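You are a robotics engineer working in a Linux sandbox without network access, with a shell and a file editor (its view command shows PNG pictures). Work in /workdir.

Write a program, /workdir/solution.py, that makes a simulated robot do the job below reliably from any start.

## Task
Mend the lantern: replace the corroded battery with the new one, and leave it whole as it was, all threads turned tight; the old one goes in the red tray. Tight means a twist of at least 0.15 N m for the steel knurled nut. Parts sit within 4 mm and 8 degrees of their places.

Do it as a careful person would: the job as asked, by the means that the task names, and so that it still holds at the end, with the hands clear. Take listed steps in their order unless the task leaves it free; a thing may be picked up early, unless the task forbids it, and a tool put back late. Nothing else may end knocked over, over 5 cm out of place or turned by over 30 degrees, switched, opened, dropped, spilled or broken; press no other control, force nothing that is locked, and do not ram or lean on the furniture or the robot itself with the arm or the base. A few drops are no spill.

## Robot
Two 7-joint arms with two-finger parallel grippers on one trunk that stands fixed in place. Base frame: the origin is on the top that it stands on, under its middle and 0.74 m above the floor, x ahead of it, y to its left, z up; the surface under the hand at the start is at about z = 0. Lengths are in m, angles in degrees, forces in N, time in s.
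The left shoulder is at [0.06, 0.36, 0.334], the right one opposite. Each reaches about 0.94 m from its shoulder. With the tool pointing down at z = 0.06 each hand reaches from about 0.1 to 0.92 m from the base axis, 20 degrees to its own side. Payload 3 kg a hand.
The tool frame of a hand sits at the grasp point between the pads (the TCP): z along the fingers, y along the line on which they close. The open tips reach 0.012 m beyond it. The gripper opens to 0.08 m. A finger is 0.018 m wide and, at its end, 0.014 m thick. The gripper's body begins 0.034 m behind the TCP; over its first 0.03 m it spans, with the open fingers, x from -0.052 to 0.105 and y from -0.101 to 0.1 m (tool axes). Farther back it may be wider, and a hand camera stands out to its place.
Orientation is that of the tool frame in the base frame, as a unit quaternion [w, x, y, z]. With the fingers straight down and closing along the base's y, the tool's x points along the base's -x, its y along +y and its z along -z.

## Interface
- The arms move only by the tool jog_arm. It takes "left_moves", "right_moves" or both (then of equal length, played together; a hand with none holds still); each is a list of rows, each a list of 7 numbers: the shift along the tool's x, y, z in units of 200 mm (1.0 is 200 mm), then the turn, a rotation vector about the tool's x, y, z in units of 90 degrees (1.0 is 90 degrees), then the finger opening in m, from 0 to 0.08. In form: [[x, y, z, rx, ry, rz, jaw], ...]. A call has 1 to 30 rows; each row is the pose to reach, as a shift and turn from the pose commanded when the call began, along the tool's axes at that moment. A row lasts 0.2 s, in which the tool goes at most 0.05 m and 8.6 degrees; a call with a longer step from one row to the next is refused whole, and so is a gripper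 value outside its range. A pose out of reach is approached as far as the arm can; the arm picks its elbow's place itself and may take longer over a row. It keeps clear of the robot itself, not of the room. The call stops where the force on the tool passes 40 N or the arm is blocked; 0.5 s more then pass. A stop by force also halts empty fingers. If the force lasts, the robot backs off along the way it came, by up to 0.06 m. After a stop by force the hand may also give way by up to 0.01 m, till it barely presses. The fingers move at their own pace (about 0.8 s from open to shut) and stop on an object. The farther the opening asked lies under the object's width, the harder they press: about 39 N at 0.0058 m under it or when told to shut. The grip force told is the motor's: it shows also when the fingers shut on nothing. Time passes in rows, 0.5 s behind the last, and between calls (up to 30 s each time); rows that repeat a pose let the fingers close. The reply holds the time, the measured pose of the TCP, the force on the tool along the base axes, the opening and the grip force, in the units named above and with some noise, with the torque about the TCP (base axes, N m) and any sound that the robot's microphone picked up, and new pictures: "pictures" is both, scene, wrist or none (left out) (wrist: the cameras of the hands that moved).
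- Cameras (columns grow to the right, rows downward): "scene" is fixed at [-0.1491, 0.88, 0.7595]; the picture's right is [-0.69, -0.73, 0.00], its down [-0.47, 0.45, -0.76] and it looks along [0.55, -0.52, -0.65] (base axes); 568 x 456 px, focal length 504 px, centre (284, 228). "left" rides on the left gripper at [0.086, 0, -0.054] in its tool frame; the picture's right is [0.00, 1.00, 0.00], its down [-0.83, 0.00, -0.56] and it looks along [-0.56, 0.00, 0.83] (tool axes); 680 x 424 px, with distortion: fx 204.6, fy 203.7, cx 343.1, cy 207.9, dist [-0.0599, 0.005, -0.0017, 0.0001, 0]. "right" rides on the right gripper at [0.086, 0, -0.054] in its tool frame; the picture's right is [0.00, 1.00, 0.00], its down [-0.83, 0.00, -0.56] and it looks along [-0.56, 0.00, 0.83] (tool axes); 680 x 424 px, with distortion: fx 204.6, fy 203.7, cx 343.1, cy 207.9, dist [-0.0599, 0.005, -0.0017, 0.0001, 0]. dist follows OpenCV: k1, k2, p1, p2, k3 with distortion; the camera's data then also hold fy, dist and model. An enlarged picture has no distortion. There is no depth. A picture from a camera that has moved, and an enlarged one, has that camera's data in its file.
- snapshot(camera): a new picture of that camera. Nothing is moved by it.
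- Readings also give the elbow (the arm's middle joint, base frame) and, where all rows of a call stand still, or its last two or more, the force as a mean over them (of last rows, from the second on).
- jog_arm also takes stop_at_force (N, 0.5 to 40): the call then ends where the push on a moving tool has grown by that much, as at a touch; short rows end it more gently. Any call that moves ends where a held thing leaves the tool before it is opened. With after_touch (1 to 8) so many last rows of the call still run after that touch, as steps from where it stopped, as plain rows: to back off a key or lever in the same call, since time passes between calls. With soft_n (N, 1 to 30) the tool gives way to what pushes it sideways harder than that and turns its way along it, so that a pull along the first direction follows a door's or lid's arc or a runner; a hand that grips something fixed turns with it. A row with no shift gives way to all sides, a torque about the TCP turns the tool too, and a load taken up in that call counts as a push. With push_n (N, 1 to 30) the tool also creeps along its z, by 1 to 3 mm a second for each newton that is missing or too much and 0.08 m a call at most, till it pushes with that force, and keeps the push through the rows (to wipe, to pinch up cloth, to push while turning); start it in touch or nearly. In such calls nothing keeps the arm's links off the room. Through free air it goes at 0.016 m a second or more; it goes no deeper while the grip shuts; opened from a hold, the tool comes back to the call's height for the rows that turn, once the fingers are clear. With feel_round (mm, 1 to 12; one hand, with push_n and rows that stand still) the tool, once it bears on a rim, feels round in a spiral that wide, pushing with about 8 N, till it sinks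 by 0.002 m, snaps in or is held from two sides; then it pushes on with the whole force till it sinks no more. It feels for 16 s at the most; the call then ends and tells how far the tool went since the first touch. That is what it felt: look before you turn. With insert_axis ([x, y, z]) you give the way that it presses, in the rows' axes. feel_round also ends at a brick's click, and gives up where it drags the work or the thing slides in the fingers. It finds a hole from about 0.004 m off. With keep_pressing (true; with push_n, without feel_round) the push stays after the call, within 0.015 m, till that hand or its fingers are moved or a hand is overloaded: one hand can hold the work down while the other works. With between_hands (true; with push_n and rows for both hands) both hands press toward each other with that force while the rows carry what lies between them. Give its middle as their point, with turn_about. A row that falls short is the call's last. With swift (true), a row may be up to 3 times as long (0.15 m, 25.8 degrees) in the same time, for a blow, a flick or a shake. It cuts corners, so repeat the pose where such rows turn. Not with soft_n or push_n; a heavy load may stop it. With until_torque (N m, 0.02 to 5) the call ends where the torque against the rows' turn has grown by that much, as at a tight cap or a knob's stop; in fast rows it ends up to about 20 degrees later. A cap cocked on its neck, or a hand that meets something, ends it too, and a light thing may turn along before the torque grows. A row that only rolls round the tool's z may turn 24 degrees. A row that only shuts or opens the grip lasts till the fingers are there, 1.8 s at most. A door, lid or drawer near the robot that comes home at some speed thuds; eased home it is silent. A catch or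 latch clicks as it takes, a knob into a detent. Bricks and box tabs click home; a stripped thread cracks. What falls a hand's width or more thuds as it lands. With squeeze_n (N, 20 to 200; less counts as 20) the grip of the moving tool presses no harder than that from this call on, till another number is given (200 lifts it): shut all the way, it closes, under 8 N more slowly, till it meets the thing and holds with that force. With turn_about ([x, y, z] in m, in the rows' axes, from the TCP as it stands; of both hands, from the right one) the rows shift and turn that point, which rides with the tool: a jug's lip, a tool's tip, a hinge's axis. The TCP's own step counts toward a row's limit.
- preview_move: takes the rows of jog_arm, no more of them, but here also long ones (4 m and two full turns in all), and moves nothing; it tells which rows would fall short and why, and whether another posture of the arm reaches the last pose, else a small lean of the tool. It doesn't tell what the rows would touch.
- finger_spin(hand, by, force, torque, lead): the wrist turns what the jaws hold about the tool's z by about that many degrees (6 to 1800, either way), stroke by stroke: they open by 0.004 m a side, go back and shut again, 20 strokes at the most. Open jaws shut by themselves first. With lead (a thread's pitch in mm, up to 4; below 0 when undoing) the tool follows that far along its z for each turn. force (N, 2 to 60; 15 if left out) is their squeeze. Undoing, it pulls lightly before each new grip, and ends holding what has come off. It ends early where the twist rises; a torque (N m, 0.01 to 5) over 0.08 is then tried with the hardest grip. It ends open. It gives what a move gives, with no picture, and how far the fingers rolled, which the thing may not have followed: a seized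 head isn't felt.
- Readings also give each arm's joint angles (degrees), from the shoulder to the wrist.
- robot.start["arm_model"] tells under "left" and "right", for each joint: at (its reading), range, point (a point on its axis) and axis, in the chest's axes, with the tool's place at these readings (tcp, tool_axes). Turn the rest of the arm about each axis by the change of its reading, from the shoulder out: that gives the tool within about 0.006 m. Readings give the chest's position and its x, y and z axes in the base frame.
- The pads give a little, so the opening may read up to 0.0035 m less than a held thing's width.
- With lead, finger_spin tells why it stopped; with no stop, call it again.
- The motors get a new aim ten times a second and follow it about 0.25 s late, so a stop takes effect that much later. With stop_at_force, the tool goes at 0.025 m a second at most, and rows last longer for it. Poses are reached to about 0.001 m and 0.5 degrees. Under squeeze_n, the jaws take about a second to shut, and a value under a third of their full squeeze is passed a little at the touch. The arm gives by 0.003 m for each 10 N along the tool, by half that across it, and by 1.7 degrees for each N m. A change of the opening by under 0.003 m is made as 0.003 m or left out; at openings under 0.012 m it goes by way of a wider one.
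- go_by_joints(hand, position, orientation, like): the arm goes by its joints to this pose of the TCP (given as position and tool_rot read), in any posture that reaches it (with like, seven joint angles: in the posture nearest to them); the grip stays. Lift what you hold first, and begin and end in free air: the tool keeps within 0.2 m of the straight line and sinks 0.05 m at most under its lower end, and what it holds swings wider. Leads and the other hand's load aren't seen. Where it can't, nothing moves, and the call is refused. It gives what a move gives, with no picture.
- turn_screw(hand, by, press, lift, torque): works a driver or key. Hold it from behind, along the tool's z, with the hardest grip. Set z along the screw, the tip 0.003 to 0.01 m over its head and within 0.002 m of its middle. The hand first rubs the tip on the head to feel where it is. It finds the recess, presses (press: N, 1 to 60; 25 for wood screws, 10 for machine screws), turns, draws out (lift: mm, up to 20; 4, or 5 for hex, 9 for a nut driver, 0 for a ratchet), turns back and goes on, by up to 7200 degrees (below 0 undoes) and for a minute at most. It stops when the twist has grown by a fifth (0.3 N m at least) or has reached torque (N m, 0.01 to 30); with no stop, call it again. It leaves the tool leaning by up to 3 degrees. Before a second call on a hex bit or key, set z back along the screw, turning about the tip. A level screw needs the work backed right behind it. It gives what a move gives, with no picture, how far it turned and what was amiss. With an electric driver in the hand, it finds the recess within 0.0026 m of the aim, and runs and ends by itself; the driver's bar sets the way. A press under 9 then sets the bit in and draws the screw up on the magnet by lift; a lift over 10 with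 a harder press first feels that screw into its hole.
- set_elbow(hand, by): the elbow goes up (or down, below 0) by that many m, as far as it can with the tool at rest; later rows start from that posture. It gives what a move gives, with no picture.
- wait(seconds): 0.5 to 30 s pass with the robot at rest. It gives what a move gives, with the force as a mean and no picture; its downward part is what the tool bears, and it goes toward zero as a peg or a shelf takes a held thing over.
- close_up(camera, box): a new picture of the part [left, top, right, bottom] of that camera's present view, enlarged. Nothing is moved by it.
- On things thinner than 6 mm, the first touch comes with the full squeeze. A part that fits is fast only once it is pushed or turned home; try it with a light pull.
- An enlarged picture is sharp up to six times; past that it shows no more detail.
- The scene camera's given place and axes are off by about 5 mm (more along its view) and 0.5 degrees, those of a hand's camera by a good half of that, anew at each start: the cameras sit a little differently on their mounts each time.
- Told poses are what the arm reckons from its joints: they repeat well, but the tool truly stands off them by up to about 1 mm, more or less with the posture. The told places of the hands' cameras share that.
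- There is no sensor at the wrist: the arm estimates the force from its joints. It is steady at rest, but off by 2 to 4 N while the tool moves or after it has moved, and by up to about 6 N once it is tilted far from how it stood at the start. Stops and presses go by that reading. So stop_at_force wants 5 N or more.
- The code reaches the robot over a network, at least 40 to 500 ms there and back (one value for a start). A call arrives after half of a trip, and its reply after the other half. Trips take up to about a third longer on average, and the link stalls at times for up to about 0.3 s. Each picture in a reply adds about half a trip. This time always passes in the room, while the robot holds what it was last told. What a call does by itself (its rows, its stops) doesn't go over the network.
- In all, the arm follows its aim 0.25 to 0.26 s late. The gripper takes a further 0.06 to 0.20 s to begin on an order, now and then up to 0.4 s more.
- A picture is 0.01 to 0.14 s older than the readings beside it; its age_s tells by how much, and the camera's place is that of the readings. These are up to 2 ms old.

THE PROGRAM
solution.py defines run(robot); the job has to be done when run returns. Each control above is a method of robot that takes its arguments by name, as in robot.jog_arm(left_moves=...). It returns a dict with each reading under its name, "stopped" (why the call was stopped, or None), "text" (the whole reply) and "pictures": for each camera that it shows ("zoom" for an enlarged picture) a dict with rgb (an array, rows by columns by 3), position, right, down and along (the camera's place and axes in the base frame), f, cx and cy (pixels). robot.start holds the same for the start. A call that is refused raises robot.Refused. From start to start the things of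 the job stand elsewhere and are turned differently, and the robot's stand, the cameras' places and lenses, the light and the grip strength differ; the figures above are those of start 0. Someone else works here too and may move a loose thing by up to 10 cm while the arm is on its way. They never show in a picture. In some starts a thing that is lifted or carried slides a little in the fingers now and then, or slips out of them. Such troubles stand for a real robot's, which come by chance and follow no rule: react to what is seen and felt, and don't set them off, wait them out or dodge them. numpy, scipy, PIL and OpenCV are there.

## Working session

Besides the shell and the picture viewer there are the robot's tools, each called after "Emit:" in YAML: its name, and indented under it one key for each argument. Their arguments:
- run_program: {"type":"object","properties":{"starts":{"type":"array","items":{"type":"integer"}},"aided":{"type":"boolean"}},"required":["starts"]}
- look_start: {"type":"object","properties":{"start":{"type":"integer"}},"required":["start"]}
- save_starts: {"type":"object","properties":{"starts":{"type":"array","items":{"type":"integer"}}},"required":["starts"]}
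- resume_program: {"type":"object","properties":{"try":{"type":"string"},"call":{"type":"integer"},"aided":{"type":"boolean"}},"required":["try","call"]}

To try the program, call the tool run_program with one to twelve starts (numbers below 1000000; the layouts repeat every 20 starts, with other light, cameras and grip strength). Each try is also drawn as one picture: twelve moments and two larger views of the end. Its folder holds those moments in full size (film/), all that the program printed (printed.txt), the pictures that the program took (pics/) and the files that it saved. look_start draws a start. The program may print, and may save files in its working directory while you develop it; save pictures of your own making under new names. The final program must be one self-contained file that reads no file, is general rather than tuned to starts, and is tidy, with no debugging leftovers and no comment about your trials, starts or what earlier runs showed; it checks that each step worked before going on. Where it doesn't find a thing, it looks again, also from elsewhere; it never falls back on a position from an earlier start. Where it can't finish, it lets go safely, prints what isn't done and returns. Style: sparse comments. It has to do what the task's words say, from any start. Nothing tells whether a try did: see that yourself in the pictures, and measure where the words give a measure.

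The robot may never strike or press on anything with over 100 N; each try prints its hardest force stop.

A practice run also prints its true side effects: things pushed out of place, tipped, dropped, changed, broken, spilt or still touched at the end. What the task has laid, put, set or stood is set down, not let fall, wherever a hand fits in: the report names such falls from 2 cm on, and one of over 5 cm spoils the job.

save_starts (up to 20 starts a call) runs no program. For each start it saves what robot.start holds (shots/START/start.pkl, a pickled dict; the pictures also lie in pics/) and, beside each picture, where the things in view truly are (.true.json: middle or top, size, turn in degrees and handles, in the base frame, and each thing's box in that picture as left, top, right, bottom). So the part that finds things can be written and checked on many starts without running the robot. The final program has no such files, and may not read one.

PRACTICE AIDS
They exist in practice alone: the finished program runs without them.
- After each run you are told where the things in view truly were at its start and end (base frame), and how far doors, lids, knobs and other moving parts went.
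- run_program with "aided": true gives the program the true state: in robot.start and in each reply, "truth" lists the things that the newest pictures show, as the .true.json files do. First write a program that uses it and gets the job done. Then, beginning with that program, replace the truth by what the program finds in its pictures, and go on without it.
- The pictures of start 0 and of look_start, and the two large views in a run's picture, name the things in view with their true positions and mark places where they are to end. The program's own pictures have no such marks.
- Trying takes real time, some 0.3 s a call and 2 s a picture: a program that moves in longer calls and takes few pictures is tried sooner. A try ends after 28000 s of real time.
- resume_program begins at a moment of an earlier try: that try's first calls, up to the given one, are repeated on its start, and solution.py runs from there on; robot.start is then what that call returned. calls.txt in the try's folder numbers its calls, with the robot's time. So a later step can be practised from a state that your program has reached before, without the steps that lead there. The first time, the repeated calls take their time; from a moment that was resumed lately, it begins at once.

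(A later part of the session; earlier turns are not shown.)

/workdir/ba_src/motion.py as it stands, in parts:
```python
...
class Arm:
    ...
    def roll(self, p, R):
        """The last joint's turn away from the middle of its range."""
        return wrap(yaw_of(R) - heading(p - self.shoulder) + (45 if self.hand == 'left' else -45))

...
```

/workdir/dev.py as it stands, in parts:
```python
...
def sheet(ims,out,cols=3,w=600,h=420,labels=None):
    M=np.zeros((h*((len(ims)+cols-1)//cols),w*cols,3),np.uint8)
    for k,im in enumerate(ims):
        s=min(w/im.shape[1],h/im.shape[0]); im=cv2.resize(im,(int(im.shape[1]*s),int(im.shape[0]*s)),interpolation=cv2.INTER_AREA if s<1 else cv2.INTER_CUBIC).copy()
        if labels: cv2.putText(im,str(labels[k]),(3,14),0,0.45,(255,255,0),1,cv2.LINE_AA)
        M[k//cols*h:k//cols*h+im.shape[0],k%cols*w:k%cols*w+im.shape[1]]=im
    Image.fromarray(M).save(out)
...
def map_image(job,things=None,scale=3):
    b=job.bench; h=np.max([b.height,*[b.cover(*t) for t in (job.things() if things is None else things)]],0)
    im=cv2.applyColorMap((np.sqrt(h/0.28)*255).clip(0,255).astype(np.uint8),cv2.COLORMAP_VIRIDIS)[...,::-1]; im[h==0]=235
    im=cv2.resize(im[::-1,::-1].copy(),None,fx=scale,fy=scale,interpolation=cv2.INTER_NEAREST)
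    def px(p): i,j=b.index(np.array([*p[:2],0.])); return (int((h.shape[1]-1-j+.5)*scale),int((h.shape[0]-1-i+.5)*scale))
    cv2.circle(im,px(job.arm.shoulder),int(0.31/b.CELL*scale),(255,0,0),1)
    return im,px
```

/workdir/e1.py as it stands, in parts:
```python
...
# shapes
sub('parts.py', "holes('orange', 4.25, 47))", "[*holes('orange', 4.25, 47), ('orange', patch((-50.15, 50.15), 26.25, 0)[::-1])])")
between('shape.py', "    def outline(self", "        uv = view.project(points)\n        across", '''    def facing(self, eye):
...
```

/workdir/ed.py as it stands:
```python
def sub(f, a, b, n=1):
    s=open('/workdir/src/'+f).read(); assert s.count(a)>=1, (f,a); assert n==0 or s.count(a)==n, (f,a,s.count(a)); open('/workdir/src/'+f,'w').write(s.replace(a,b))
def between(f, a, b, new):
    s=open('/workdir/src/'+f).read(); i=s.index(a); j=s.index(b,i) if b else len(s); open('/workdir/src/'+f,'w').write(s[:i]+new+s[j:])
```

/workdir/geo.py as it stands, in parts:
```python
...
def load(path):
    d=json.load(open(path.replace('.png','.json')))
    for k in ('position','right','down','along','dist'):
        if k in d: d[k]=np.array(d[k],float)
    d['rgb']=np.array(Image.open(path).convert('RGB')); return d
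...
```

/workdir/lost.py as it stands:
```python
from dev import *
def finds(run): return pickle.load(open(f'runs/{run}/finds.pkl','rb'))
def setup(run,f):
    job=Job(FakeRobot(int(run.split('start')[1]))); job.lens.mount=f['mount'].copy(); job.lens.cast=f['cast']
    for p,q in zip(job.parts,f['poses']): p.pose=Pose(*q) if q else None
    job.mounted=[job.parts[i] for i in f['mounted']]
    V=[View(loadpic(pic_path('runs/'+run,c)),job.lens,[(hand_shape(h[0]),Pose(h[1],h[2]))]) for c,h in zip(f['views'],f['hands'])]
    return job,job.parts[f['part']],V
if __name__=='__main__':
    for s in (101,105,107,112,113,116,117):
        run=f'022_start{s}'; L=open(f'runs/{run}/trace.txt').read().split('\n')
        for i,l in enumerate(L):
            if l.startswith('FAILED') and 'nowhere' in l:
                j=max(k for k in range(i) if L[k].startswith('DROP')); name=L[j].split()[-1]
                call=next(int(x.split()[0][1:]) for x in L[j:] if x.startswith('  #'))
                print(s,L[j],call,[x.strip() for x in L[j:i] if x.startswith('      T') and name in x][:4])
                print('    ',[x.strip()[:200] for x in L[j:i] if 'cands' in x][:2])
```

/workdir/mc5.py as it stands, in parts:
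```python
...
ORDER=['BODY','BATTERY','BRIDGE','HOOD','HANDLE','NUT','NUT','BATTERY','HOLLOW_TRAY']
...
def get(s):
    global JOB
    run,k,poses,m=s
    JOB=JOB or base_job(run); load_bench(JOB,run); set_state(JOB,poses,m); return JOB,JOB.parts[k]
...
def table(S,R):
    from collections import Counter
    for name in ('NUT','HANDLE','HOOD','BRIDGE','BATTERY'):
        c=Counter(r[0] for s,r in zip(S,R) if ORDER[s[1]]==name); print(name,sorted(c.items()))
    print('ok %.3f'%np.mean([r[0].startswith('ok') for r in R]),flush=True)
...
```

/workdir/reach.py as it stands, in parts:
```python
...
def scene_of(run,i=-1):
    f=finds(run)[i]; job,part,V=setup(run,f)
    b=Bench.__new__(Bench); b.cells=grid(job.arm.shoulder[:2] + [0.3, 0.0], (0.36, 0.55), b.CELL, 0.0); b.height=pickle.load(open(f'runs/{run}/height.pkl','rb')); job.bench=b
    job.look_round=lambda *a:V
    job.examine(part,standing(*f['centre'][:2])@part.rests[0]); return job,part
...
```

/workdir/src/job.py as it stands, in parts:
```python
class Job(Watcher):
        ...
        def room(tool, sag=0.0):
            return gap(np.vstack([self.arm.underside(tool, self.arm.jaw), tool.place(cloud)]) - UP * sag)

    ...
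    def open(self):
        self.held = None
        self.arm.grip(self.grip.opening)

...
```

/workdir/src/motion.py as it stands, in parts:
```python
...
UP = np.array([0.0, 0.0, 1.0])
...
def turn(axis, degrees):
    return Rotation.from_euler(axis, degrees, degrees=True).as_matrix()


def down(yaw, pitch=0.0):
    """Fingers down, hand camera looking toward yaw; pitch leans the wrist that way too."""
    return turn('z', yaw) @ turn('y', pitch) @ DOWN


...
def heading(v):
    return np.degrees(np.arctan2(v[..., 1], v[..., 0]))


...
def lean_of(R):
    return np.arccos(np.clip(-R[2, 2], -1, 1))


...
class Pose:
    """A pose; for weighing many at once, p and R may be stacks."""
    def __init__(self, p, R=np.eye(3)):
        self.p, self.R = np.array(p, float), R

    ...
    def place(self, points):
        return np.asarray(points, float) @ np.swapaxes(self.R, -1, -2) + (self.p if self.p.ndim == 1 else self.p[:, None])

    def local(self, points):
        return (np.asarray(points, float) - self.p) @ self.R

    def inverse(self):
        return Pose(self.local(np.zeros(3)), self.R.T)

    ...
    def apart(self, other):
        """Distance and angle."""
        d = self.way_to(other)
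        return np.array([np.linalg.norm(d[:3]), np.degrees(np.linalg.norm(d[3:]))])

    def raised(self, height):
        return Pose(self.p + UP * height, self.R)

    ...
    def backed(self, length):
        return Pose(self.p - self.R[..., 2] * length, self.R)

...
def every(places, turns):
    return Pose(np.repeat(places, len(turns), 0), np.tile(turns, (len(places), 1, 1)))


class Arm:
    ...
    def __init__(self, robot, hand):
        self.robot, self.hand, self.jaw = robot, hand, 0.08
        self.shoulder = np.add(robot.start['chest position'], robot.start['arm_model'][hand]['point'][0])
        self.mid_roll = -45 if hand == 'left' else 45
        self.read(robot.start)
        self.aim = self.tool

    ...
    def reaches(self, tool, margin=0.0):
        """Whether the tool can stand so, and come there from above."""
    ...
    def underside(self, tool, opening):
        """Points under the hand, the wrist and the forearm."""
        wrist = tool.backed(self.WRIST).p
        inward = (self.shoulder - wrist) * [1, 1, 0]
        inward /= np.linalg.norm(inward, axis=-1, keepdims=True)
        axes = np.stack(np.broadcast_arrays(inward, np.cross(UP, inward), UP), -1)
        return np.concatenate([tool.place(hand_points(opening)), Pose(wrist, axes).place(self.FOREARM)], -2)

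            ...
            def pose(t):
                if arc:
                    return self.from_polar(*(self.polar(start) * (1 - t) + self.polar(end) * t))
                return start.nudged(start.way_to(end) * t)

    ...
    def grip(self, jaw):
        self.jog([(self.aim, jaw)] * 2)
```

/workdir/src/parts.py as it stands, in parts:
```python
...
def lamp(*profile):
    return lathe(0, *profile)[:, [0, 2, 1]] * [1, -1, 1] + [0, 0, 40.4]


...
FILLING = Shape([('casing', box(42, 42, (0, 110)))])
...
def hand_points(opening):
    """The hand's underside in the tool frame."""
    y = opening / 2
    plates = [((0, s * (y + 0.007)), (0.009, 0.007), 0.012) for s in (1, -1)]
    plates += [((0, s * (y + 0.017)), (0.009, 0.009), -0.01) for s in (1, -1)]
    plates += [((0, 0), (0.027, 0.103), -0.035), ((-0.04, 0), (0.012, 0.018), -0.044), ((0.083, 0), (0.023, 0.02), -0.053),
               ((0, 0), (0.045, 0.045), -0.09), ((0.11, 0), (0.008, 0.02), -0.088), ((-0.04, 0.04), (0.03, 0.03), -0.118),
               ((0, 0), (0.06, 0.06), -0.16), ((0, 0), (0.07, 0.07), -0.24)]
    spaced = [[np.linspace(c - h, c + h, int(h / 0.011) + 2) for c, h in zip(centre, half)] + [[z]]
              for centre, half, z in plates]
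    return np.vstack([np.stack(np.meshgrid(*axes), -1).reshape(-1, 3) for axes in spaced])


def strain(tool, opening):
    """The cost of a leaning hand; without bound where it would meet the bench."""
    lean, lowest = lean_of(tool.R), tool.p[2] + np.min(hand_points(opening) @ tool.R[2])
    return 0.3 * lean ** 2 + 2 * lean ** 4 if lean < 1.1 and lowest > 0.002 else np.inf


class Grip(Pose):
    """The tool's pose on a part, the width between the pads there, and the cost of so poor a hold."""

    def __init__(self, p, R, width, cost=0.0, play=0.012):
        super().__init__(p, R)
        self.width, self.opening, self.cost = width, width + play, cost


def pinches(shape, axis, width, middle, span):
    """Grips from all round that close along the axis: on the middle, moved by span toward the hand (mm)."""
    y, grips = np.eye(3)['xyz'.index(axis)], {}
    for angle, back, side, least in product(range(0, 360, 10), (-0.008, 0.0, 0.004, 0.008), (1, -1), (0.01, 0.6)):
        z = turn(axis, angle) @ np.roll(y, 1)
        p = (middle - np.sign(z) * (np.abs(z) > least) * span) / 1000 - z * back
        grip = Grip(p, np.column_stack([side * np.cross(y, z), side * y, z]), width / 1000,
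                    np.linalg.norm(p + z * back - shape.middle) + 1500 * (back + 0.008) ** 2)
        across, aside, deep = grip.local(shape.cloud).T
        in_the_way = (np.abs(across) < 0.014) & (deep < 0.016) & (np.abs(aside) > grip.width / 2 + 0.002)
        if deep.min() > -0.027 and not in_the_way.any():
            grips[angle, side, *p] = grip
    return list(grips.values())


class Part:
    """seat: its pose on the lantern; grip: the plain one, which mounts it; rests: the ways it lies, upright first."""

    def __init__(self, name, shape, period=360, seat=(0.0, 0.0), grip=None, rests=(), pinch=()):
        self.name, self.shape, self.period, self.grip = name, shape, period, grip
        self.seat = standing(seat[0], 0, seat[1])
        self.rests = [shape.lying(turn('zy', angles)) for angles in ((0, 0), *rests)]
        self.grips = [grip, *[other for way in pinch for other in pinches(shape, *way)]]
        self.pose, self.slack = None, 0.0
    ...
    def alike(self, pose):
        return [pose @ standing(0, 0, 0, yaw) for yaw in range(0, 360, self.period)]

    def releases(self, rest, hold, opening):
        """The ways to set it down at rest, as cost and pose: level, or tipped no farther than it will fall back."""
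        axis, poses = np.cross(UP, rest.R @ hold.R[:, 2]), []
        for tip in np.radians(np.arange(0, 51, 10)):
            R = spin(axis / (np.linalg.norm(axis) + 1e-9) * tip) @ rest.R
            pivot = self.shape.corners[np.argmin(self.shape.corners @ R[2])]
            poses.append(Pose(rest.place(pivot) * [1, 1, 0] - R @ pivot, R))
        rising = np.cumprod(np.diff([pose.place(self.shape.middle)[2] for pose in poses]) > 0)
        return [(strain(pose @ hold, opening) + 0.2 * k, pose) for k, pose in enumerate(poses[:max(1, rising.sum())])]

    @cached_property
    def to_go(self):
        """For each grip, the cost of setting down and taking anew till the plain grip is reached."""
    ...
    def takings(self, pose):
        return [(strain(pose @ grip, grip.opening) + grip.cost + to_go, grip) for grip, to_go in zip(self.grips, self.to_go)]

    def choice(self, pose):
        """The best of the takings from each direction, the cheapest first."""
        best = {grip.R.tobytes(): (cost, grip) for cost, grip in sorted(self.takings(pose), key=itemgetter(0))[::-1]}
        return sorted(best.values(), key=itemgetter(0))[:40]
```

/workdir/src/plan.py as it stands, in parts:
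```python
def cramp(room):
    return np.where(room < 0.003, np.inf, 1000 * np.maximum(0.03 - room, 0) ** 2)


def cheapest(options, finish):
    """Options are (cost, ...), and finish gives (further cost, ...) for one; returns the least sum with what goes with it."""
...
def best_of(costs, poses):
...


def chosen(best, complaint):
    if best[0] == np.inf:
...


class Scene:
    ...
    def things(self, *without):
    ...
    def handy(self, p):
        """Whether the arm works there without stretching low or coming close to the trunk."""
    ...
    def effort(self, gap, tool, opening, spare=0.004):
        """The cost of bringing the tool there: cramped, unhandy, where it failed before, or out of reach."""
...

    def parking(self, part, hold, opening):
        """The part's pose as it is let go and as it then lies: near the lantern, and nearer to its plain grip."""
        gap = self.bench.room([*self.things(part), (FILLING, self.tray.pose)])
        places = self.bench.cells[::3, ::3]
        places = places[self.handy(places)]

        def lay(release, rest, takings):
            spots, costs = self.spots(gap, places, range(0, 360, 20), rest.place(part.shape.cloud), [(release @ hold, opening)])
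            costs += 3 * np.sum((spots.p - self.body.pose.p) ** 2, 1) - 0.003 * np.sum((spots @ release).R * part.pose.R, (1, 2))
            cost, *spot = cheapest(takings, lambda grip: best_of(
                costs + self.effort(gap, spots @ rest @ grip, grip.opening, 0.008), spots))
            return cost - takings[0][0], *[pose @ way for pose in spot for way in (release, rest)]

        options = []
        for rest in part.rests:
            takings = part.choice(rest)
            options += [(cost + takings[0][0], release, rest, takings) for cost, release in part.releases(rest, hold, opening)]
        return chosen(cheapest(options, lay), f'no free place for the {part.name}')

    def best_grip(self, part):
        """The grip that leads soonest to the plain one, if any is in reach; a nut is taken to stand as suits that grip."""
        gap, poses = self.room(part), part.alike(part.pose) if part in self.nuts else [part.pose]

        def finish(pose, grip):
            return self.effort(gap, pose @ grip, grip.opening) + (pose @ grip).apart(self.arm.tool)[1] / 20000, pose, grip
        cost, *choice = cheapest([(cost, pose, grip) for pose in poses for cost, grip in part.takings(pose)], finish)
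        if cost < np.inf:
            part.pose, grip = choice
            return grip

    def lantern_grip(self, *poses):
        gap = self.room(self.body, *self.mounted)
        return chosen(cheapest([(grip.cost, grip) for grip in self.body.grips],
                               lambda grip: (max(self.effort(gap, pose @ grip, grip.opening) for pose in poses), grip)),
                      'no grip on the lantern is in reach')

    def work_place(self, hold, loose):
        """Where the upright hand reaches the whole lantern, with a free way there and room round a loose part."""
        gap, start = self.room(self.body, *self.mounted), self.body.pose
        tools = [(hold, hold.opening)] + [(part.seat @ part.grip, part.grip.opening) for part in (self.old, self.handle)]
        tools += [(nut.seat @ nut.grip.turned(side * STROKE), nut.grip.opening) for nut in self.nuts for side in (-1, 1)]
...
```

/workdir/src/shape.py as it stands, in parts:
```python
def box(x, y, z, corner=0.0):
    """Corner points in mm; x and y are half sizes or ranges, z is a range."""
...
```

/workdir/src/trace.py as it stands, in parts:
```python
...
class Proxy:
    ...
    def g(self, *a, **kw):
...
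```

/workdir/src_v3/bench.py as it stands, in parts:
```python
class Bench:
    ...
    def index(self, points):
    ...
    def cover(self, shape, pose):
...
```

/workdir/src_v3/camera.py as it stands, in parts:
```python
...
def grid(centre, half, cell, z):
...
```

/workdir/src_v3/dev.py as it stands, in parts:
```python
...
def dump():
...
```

```bash
cd /workdir && rm -rf src_v4 && cp -r src src_v4 && cat > mc7.py <<'E'
from mc5 import *
def way_out(self, part, verbose=False):
    gap, gap_all = self.room(part), self.room()
    shifts = np.array([turn('z', yaw)[:, 0] * length for yaw in range(0, 360, 15) for length in (0.03, 0.06, 0.1, 0.15, 0.2)])
    way = [every(part.pose.p + k * shifts, [part.pose.R]) for k in np.linspace(0.2, 1, 5)]
    costs = np.min([cost + self.effort(gap, way[-1] @ grip, grip.opening, 0.008) for cost, grip in part.choice(part.pose)], 0)
    costs += np.sum([np.minimum(cramp(gap(pose.place(part.shape.cloud))), 5) for pose in way], 0) + 10 * np.linalg.norm(shifts, axis=1)
    def finish(shift):
        turns = [down(heading(shift) + side + skew, pitch) for side in range(0, 360, 90) for skew in SKEW for pitch in range(-50, 51, 10)]
        behind = np.arange(0.02, 0.081, 0.01)[:, None] * shift / np.linalg.norm(shift)
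        tools = every(part.middle * [1, 1, 0] - behind + UP * 0.018, turns)
        cost = self.effort(gap_all, tools, 0.0) + 1 + tools.R[:, 2, 2] + 10 * np.linalg.norm(tools.p - part.middle, axis=1)
        tools, cost = tools[cost < np.inf], cost[cost < np.inf]
        if not len(cost): return np.inf, None, None
        push = shift * min(1, STEP / np.linalg.norm(shift))
        cost += np.max([self.effort(gap, Pose(tools.p + k * push, tools.R), 0.0) for k in (0.33, 0.67, 1)], 0)
        return *best_of(cost, tools), push
    return cheapest(zip(costs, shifts), finish)
SKEW=(-20,0,20); STEP=0.07
def trial(s):
    job,part=get(s); t=time.process_time()
    for n in range(5):
        if job.best_grip(part): return 'ok%d'%n,time.process_time()-t
        best=way_out(job,part)
        if best[0]==np.inf: return 'stuck%d'%n,time.process_time()-t
        part.pose=Pose(best[2])@part.pose
        h=np.max([job.bench.height,*[job.bench.cover(*t_) for t_ in job.things(part)]],0)
        if np.sum((job.bench.cover(part.shape,part.pose)>0)&(h>0.005))>3: return 'bump',0
    return 'loop',0
if __name__=='__main__':
    S=pickle.load(open('S5.pkl','rb')); R=pickle.load(open('R5.pkl','rb')); W=pickle.load(open('W5.pkl','rb'))
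    F=[s for s,r in zip(S,R) if r[0]=='reach0']
    R=Pool(2).map(trial,F); table(F,R); print(np.mean([r[1] for r in R]))
    bad=np.array([not r[0].startswith('ok') for r in R]); print(bad.sum(),W[bad].sum(0)); pickle.dump(R,open('R7.pkl','wb'))
E
export OMP_NUM_THREADS=1 OPENBLAS_NUM_THREADS=1; python3 mc7.py
```

```text
NUT [('ok1', 5), ('ok2', 1), ('stuck0', 40)]
HANDLE [('bump', 2), ('stuck0', 9)]
HOOD [('stuck0', 9)]
BRIDGE [('bump', 3), ('ok1', 6), ('stuck0', 13)]
BATTERY [('stuck0', 6)]
ok 0.128
1.7246296667659575
82 [40  3 44  6  2]
```

```bash
cd /workdir && cat > t18.py <<'E'
from mc7 import *
S=pickle.load(open('S5.pkl','rb')); R=pickle.load(open('R5.pkl','rb')); R7=pickle.load(open('R7.pkl','rb'))
F=[s for s,r in zip(S,R) if r[0]=='reach0']; F=[s for s,r in zip(F,R7) if r[0]=='stuck0']
ims=[]; labels=[]
for s in F[::3][:24]:
    job,part=get(s); gap=job.room()
    turns=[down(y,p) for y in range(0,360,15) for p in range(-50,51,10)]
    P=grid(part.middle,(0.1,0.1),0.01,0.018).reshape(-1,3)
    ok=np.isfinite(job.effort(gap,every(P,turns),0.0)).reshape(len(P),-1).any(1)
    im,px=map_image(job,scale=5)
    for p in P[ok]: cv2.circle(im,px(p),2,(255,0,0),-1)
    u,v=px(part.middle); cv2.circle(im,(u,v),3,(255,255,255),-1); im=np.pad(im,((150,150),(150,150),(0,0)))[v:v+300,u:u+300]
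    ims.append(im); labels.append(part.name)
sheet(ims,'v/m.png',6,300,300,labels)
E
python3 t18.py
```

```text
(no output)
```

View /workdir/v/m.png

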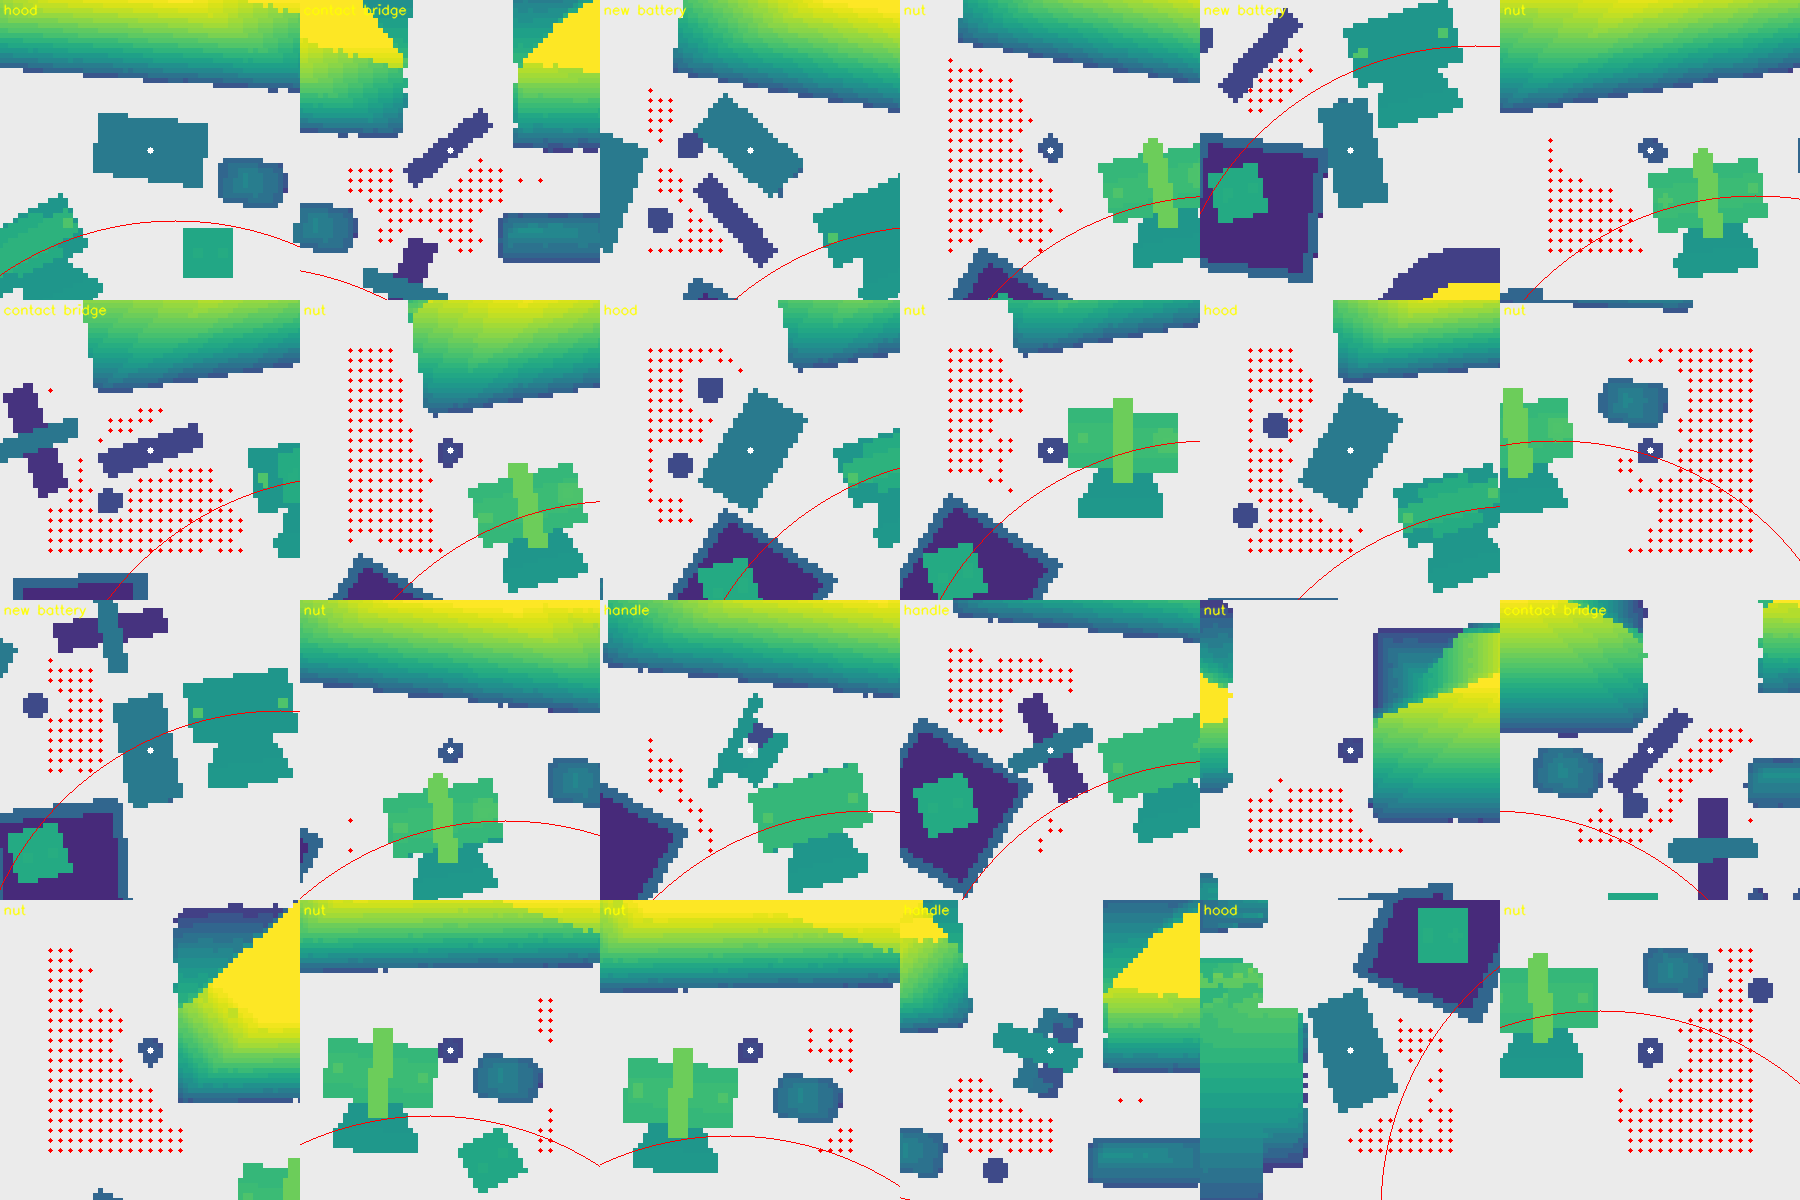

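```bash
cd /workdir && cat > mc8.py <<'E'
from mc5 import *
import mc5
def rich(shape, axis, width, middle, span):
    y, grips = np.eye(3)['xyz'.index(axis)], {}
    offs={tuple(np.multiply(o,span)) for o in product((-1,-0.5,0,0.5,1),repeat=3) if all(abs(k)!=0.5 or s>29 for k,s in zip(o,span))}
    for angle, back, side, off in product(range(0, 360, 10), (-0.008, 0.0, 0.004,0.008), (1, -1), offs):
        z = turn(axis, angle) @ np.roll(y, 1)
        p = np.add(middle,off) / 1000 - z * back
        grip = Grip(p, np.column_stack([side * np.cross(y, z), side * y, z]), width / 1000,
                    np.linalg.norm(p + z * back - shape.middle) + 1500 * (back + 0.008) ** 2)
        across, aside, deep = grip.local(shape.cloud).T
        in_the_way = (np.abs(across) < 0.014) & (deep < 0.016) & (np.abs(aside) > grip.width / 2 + 0.002)
        if deep.min() > -0.027 and not in_the_way.any():
            grips[angle, side, *p] = grip
    return list(grips.values())
mode=sys.argv[1]
if 'rich' in mode: dev.pinches=rich
if 'soft' in mode: dev.cramp=lambda room: np.where(room < 0.002, np.inf, 1000 * np.maximum(0.03 - room, 0) ** 2)
if 'narrow' in mode: dev.Grip.__init__.__defaults__=(0.0,0.007)
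if 'nofore' in mode: Arm.FOREARM=Arm.FOREARM[:1]*0
if 'hover' in mode: dev.HOVER=0.03
def test(s):
    job,part=get(s); gap=job.room(part)
    if 'vert' in mode:
        def effort(gap,tool,opening,spare=0.004):
            way=(tool,tool.backed(0.03))
            return np.where(np.all([job.arm.reaches(p,spare) for p in way],0),cramp(np.min([gap(job.arm.underside(p,opening)) for p in way],0)),np.inf)
    for pose in (part.alike(part.pose) if part in job.nuts else [part.pose]):
        T=[(c,g) for c,g in part.takings(pose) if c<np.inf]
        for w in {g.width for c,g in T}:
            G=[pose@g for c,g in T if g.width==w]; P=np.array([g.p for g in G]); R=np.array([g.R for g in G]); op=[g.opening for c,g in T if g.width==w][0]
            for skew in ((0,15,-15,30,-30) if 'yaw' in mode else (0,15,-15) if 'yw' in mode else (0,)):
                o=op if not skew else w/np.cos(np.radians(skew))+0.018*abs(np.tan(np.radians(skew)))+op-w
                if o>0.08: continue
                if np.isfinite(job.effort(gap,Pose(P,turn('z',skew)@R),round(o,3),*([0.0] if 'spare' in mode else []))).any(): return 'ok',
    return 'no',
S=pickle.load(open('S5.pkl','rb')); R=pickle.load(open('R5.pkl','rb')); W=pickle.load(open('W5.pkl','rb'))
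F=[s for s,r in zip(S,R) if r[0]=='reach0']
R=[test(s)[0]=='ok' for s in F]; R=np.array(R)
print(mode,R.sum(),'of',len(R),{n:int(sum(r for s,r in zip(F,R) if ORDER[s[1]]==n)) for n in ('NUT','HANDLE','HOOD','BRIDGE','BATTERY')},'with lantern',(R|W[:,2]).sum(),flush=True)
E
export OMP_NUM_THREADS=1 OPENBLAS_NUM_THREADS=1; (for m in base rich soft narrow nofore; do python3 mc8.py $m; done) > a.out 2>&1 & (for m in yaw yw spare hover rich-yaw; do python3 mc8.py $m; done) > b.out 2>&1; wait; cat a.out b.out
```

```text
base 0 of 94 {'NUT': 0, 'HANDLE': 0, 'HOOD': 0, 'BRIDGE': 0, 'BATTERY': 0} with lantern 51
rich 7 of 94 {'NUT': 1, 'HANDLE': 2, 'HOOD': 2, 'BRIDGE': 2, 'BATTERY': 0} with lantern 55
soft 21 of 94 {'NUT': 8, 'HANDLE': 3, 'HOOD': 2, 'BRIDGE': 8, 'BATTERY': 0} with lantern 61
narrow 1 of 94 {'NUT': 0, 'HANDLE': 0, 'HOOD': 1, 'BRIDGE': 0, 'BATTERY': 0} with lantern 51
nofore 3 of 94 {'NUT': 2, 'HANDLE': 0, 'HOOD': 0, 'BRIDGE': 1, 'BATTERY': 0} with lantern 51
yaw 34 of 94 {'NUT': 8, 'HANDLE': 8, 'HOOD': 4, 'BRIDGE': 11, 'BATTERY': 3} with lantern 66
yw 20 of 94 {'NUT': 5, 'HANDLE': 5, 'HOOD': 3, 'BRIDGE': 5, 'BATTERY': 2} with lantern 59
spare 1 of 94 {'NUT': 0, 'HANDLE': 0, 'HOOD': 1, 'BRIDGE': 0, 'BATTERY': 0} with lantern 51
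hover 0 of 94 {'NUT': 0, 'HANDLE': 0, 'HOOD': 0, 'BRIDGE': 0, 'BATTERY': 0} with lantern 51
rich-yaw 41 of 94 {'NUT': 8, 'HANDLE': 8, 'HOOD': 6, 'BRIDGE': 15, 'BATTERY': 4} with lantern 72
```

```bash
cd /workdir && cat > t18.py <<'E'
from reach import *
job,part=scene_of('028_start147')
tool=Pose([0.2755,0.3154,0.062],down(23.1,29.9))
print(job.body.pose.p,job.body.pose.yaw)
for name,P in (('stud',[[0.043,0,0.1467],[-0.043,0,0.1467]]),('corner',box(51.35,28.75,(78,78))/1000),('lamp',lamp((39.3,60.9),(39.3,74.9))/1000)):
    L=tool.local(job.body.pose.place(P)); print(name,L[np.argsort(np.linalg.norm(L[:,:2],axis=1))[:2]].round(3))
gap=job.room(part); U=job.arm.underside(tool,0.059); g=gap(U[:,None]); k=g.argsort()[:5]; print(len(U),g[k],tool.local(U[k]).round(3))
E
python3 t18.py; python3 - <<'E'
from PIL import Image
im=Image.open('/workdir/runs/028_start147/film/10_632s.png'); print(im.size); im.resize((im.size[0]*2,im.size[1]*2)).save('/workdir/v/m.png')
E
```

```text
[ 0.3803  0.4087 -0.    ] -85.8470201886795
stud [[-0.061  0.004 -0.133]
 [-0.085  0.085 -0.147]]
corner [[-0.069  0.005 -0.058]
 [-0.116 -0.013 -0.085]]
lamp [[-0.045  0.037 -0.024]
 [-0.049  0.033 -0.015]]
287 [-0.0025  0.0045  0.0075  0.0115  0.0125] [[-0.07   0.01  -0.118]
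 [-0.052  0.018 -0.044]
 [-0.04   0.018 -0.044]
 [-0.027  0.041 -0.035]
 [-0.027  0.062 -0.035]]
(640, 400)
```

```bash
cd /workdir && cat > t18.py <<'E'
from reach import *
F=finds('028_start147'); print([(i,f['call']) for i,f in enumerate(F)])
job,part=scene_of('028_start147',[i for i,f in enumerate(F) if f['call']==258][0])
g=part.grips[539]; print(g.p,g.R,part.middle,part.pose.R[2])
for i,rest in enumerate(part.rests):
    print(i,rest.R[2],[round(float(c),2) for c,_ in part.releases(rest,g,g.opening)],[round(float(c),2) for c,_ in part.choice(rest)[:40:3]])
for i in (1,2):
    keep=part.rests; part.to_go; part.rests=[keep[i]]
    rel,rest=job.parking(part,g,g.opening); part.rests=keep
    old=part.pose; part.pose=rest; n=job.best_grip(part); part.pose=old
    print(i,rest.p,rel.apart(rest),job.effort(job.room(part),rel@g,g.opening),part.to_go[part.grips.index(n)],np.degrees(lean_of((rest@n).R)))
im,px=map_image(job,scale=4); Image.fromarray(im).save('v/m.png')
E
python3 t18.py
```

```text
[(0, 11), (1, 11), (2, 11), (3, 233), (4, 251), (5, 258), (6, 282), (7, 289), (8, 295)]
[-0.0188  0.      0.0066] [[ 0.342   0.      0.9397]
 [ 0.      1.      0.    ]
 [-0.9397  0.      0.342 ]] [0.4415 0.7984 0.0235] [-1.  0.  0.]
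0 [0. 0. 1.] [inf, inf] [0.0, 3.04, 3.06, 3.06, 3.06, 3.17, 3.17, 3.5, 3.5, 3.5, 4.1, 4.1, 4.1, 5.25]
1 [-1.  0.  0.] [0.07, 0.21, 0.4, 0.61, 0.87] [4.48, 4.86, 6.04, 7.5, 7.52, 7.66, 8.59, 11.1, inf, inf, inf, inf, inf, inf]
2 [-0.  1.  0.] [inf, inf, inf, inf, 2.19] [4.48, 4.86, 6.04, 7.5, 7.52, 7.66, 8.59, 11.1, inf, inf, inf, inf, inf, inf]
3 [-0.  0. -1.] [inf, 2.93] [8.59, 8.59, 8.63, 8.79, 8.96, 8.96, 9.35, 9.72, 9.73, 9.73, 9.78, 9.95, 10.34, 10.34]
1 [0.2736 0.3204 0.0234] [ 0.0693 40.    ] 0.0062499978 5.934149556773001 19.999999999999954
2 [0.1905 0.2421 0.0234] [ 0.0404 40.    ] 0.056250002 4.5883602214859165 29.999999999999993
```

View /workdir/v/m.png

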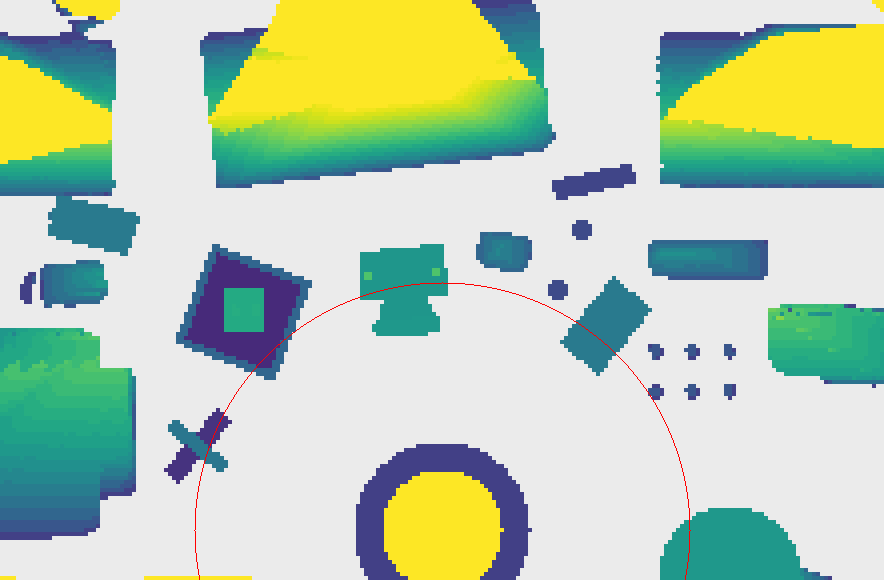

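```bash
cd /workdir && cat > e6.py <<'E'
from ed import *
sub('parts.py',"""               ((0, 0), (0.045, 0.045), -0.09), ((0.11, 0), (0.008, 0.02), -0.088), ((-0.04, 0.04), (0.03, 0.03), -0.118),
               ((0, 0), (0.06, 0.06), -0.16), ((0, 0), (0.07, 0.07), -0.24)]
""","""               ((0.11, 0), (0.008, 0.02), -0.088), *[((-0.04, 0.04), (0.03, 0.03), z) for z in (-0.118, -0.138)]]
    plates += [((0, 0), (half, half), z) for half, z in ((0.045, -0.09), (0.045, -0.12), (0.06, -0.16), (0.06, -0.2), (0.07, -0.24))]
""")
between('parts.py','class Grip(Pose)','class Part','''class Grip(Pose):
    """The tool's pose on a part, the width between the pads there, and the cost of so poor a hold."""

    def __init__(self, p, R, width, cost=0.0, play=0.012, skew=0):
        super().__init__(p, R)
        self.width, self.opening, self.cost, self.skew = width, width + play, cost, skew

    def skewed(self, shape, pose, skew):
        """Turned about the upright and opened wider: shutting the fingers then turns the part that much."""
        turned = pose.inverse() @ (pose @ self).turned(skew)
        across, aside, deep = turned.local(shape.cloud).T
        width = 2 * np.abs(aside[(np.abs(across) < 0.014) & (deep < 0.016)]).max(initial=self.width / 2)
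        return Grip(turned.p, turned.R, np.ceil(width / 0.005) * 0.005, self.cost, 0.005, skew)


def pinches(shape, axis, width, middle, span):
    """Grips from all round that close along the axis: on the middle, and moved by up to span (mm)."""
    y, grips = np.eye(3)['xyz'.index(axis)], []
    offsets = product(*[np.unique(np.linspace(-half, half, 5 if half > 29 else 3)) for half in span])
    for offset, angle, back in product(offsets, range(0, 360, 10), (-0.008, 0.0, 0.004, 0.008)):
        z, point = turn(axis, angle) @ np.roll(y, 1), np.add(middle, offset) / 1000
        cost = np.linalg.norm(point - shape.middle) + 1500 * (back + 0.008) ** 2
        pair = [Grip(point - z * back, np.column_stack([np.cross(side, z), side, z]), width / 1000, cost) for side in (y, -y)]
        across, aside, deep = pair[0].local(shape.cloud).T
        in_the_way = (np.abs(across) < 0.014) & (deep < 0.016) & (np.abs(aside) > width / 2000 + 0.002)
        if deep.min() > -0.027 and not in_the_way.any():
            grips += pair
    return grips


''')
sub('parts.py',"""        return [(strain(pose @ hold, opening) + 0.2 * k, pose) for k, pose in enumerate(poses[:max(1, rising.sum())])]
""","""        on_finger = 1.5 * (rest.R @ hold.R)[2, 1] ** 2
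        return [(strain(pose @ hold, opening) + on_finger + 0.3 * k, pose) for k, pose in enumerate(poses[:max(1, rising.sum())])]
""")
sub('plan.py',"    return np.where(room < 0.003, np.inf, 1000 * np.maximum(0.03 - room, 0) ** 2)",
"    return np.where(room < 0.002, np.inf, 1000 * np.maximum(0.03 - room, 0) ** 2 + 5 * (room < 0.003))")
between('plan.py','    def parking(','    def lantern_grip','''    def parking(self, part, hold, opening):
        """A cost, and the part's pose as it is let go and as it then lies: in the open, and nearer to its plain grip."""
        gap = self.bench.room([*self.things(part), (FILLING, self.tray.pose)])
        places = self.bench.cells[::3, ::3]
        places = places[self.handy(places)]

        def lay(release, rest, takings):
            spots, costs = self.spots(gap, places, range(0, 360, 20), rest.place(part.shape.cloud), [(release @ hold, opening)])
            costs += 3 * np.sum((spots.p - self.body.pose.p) ** 2, 1) - 0.003 * np.sum((spots @ release).R * part.pose.R, (1, 2))
            costs += OPEN * np.maximum(0.13 - gap(spots.raised(0.07).p[:, None]), 0) ** 2
            cost, *spot = cheapest(takings, lambda grip: best_of(
                costs + self.effort(gap, spots @ rest @ grip, grip.opening, 0.008), spots))
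            return cost - takings[0][0], [pose @ way for pose in spot for way in (release, rest)]

        options = []
        for rest in part.rests:
            takings = part.choice(rest)
            options += [(cost + takings[0][0], release, rest, takings) for cost, release in part.releases(rest, hold, opening)]
        return cheapest(options, lay)

    def free_place(self, part, hold, opening):
        return chosen(self.parking(part, hold, opening), f'no free place for the {part.name}')

    def in_reach(self, part):
        """Cost, pose and grip for the best ways to lay hold of a part; a nut is taken to stand as suits the grip."""
        gap, options, best = self.room(part), [], {}
        for pose in part.alike(part.pose) if part in self.nuts else [part.pose]:
            for cost, grip in part.takings(pose):
                options.append((cost, pose, grip))
                options += [(cost + 3 + abs(skew) / 30, pose, grip.skewed(part.shape, pose, skew)) for skew in SKEWS]
        for opening in {grip.opening for _, _, grip in options if grip.opening < 0.0801}:
            group = [option for option in options if option[2].opening == opening]
            tools = stack([pose @ grip for _, pose, grip in group])
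            efforts = self.effort(gap, tools, opening) - np.sum(tools.R * self.arm.tool.R, (1, 2)) / 400
            best += [(cost + effort, pose, grip) for (cost, pose, grip), effort in zip(group, efforts)]
        return sorted(best)

    def next_grip(self, part):
        """The grip that leads soonest to the plain one, and where to set the part down with it, if anywhere."""
        def finish(pose, grip):
            if grip.skew or grip is part.grip and part.stands:
                return 0.0, pose, grip, None
            cost, *place = self.parking(part, grip, grip.opening)
            return max(cost + 3 - part.to_go[grip], 0), pose, grip, *place
        part.pose, grip, place = chosen(cheapest(self.in_reach(part), finish), f'the {part.name} is out of reach')
        return grip, place

''')
E
grep -n "to_go\|takings\|choice(" src/*.py | grep -v "^src/x\|^src/trace"
```

```text
src/parts.py:135:    def to_go(self):
src/parts.py:140:        to_go = np.array([0] + [np.inf] * (len(self.grips) - 1))
src/parts.py:142:            to_go[1:] = np.min(leave + 3 + np.min(take + to_go, 1)[:, None], 0)[1:]
src/parts.py:143:        return to_go
src/parts.py:145:    def takings(self, pose):
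src/parts.py:146:        return [(strain(pose @ grip, grip.opening) + grip.cost + to_go, grip) for grip, to_go in zip(self.grips, self.to_go)]
src/parts.py:148:    def choice(self, pose):
src/parts.py:149:        """The best of the takings from each direction, the cheapest first."""
src/parts.py:150:        best = {grip.R.tobytes(): (cost, grip) for cost, grip in sorted(self.takings(pose), key=itemgetter(0))[::-1]}
src/plan.py:112:        def lay(release, rest, takings):
src/plan.py:115:            cost, *spot = cheapest(takings, lambda grip: best_of(
src/plan.py:117:            return cost - takings[0][0], *[pose @ way for pose in spot for way in (release, rest)]
src/plan.py:121:            takings = part.choice(rest)
src/plan.py:122:            options += [(cost + takings[0][0], release, rest, takings) for cost, release in part.releases(rest, hold, opening)]
src/plan.py:131:        cost, *choice = cheapest([(cost, pose, grip) for pose in poses for cost, grip in part.takings(pose)], finish)
src/shape.py:268:    middles, turns = rng.choice(middles, 10000, p=odds / odds.sum()), Rotation.random(10000, rng).as_matrix()
```

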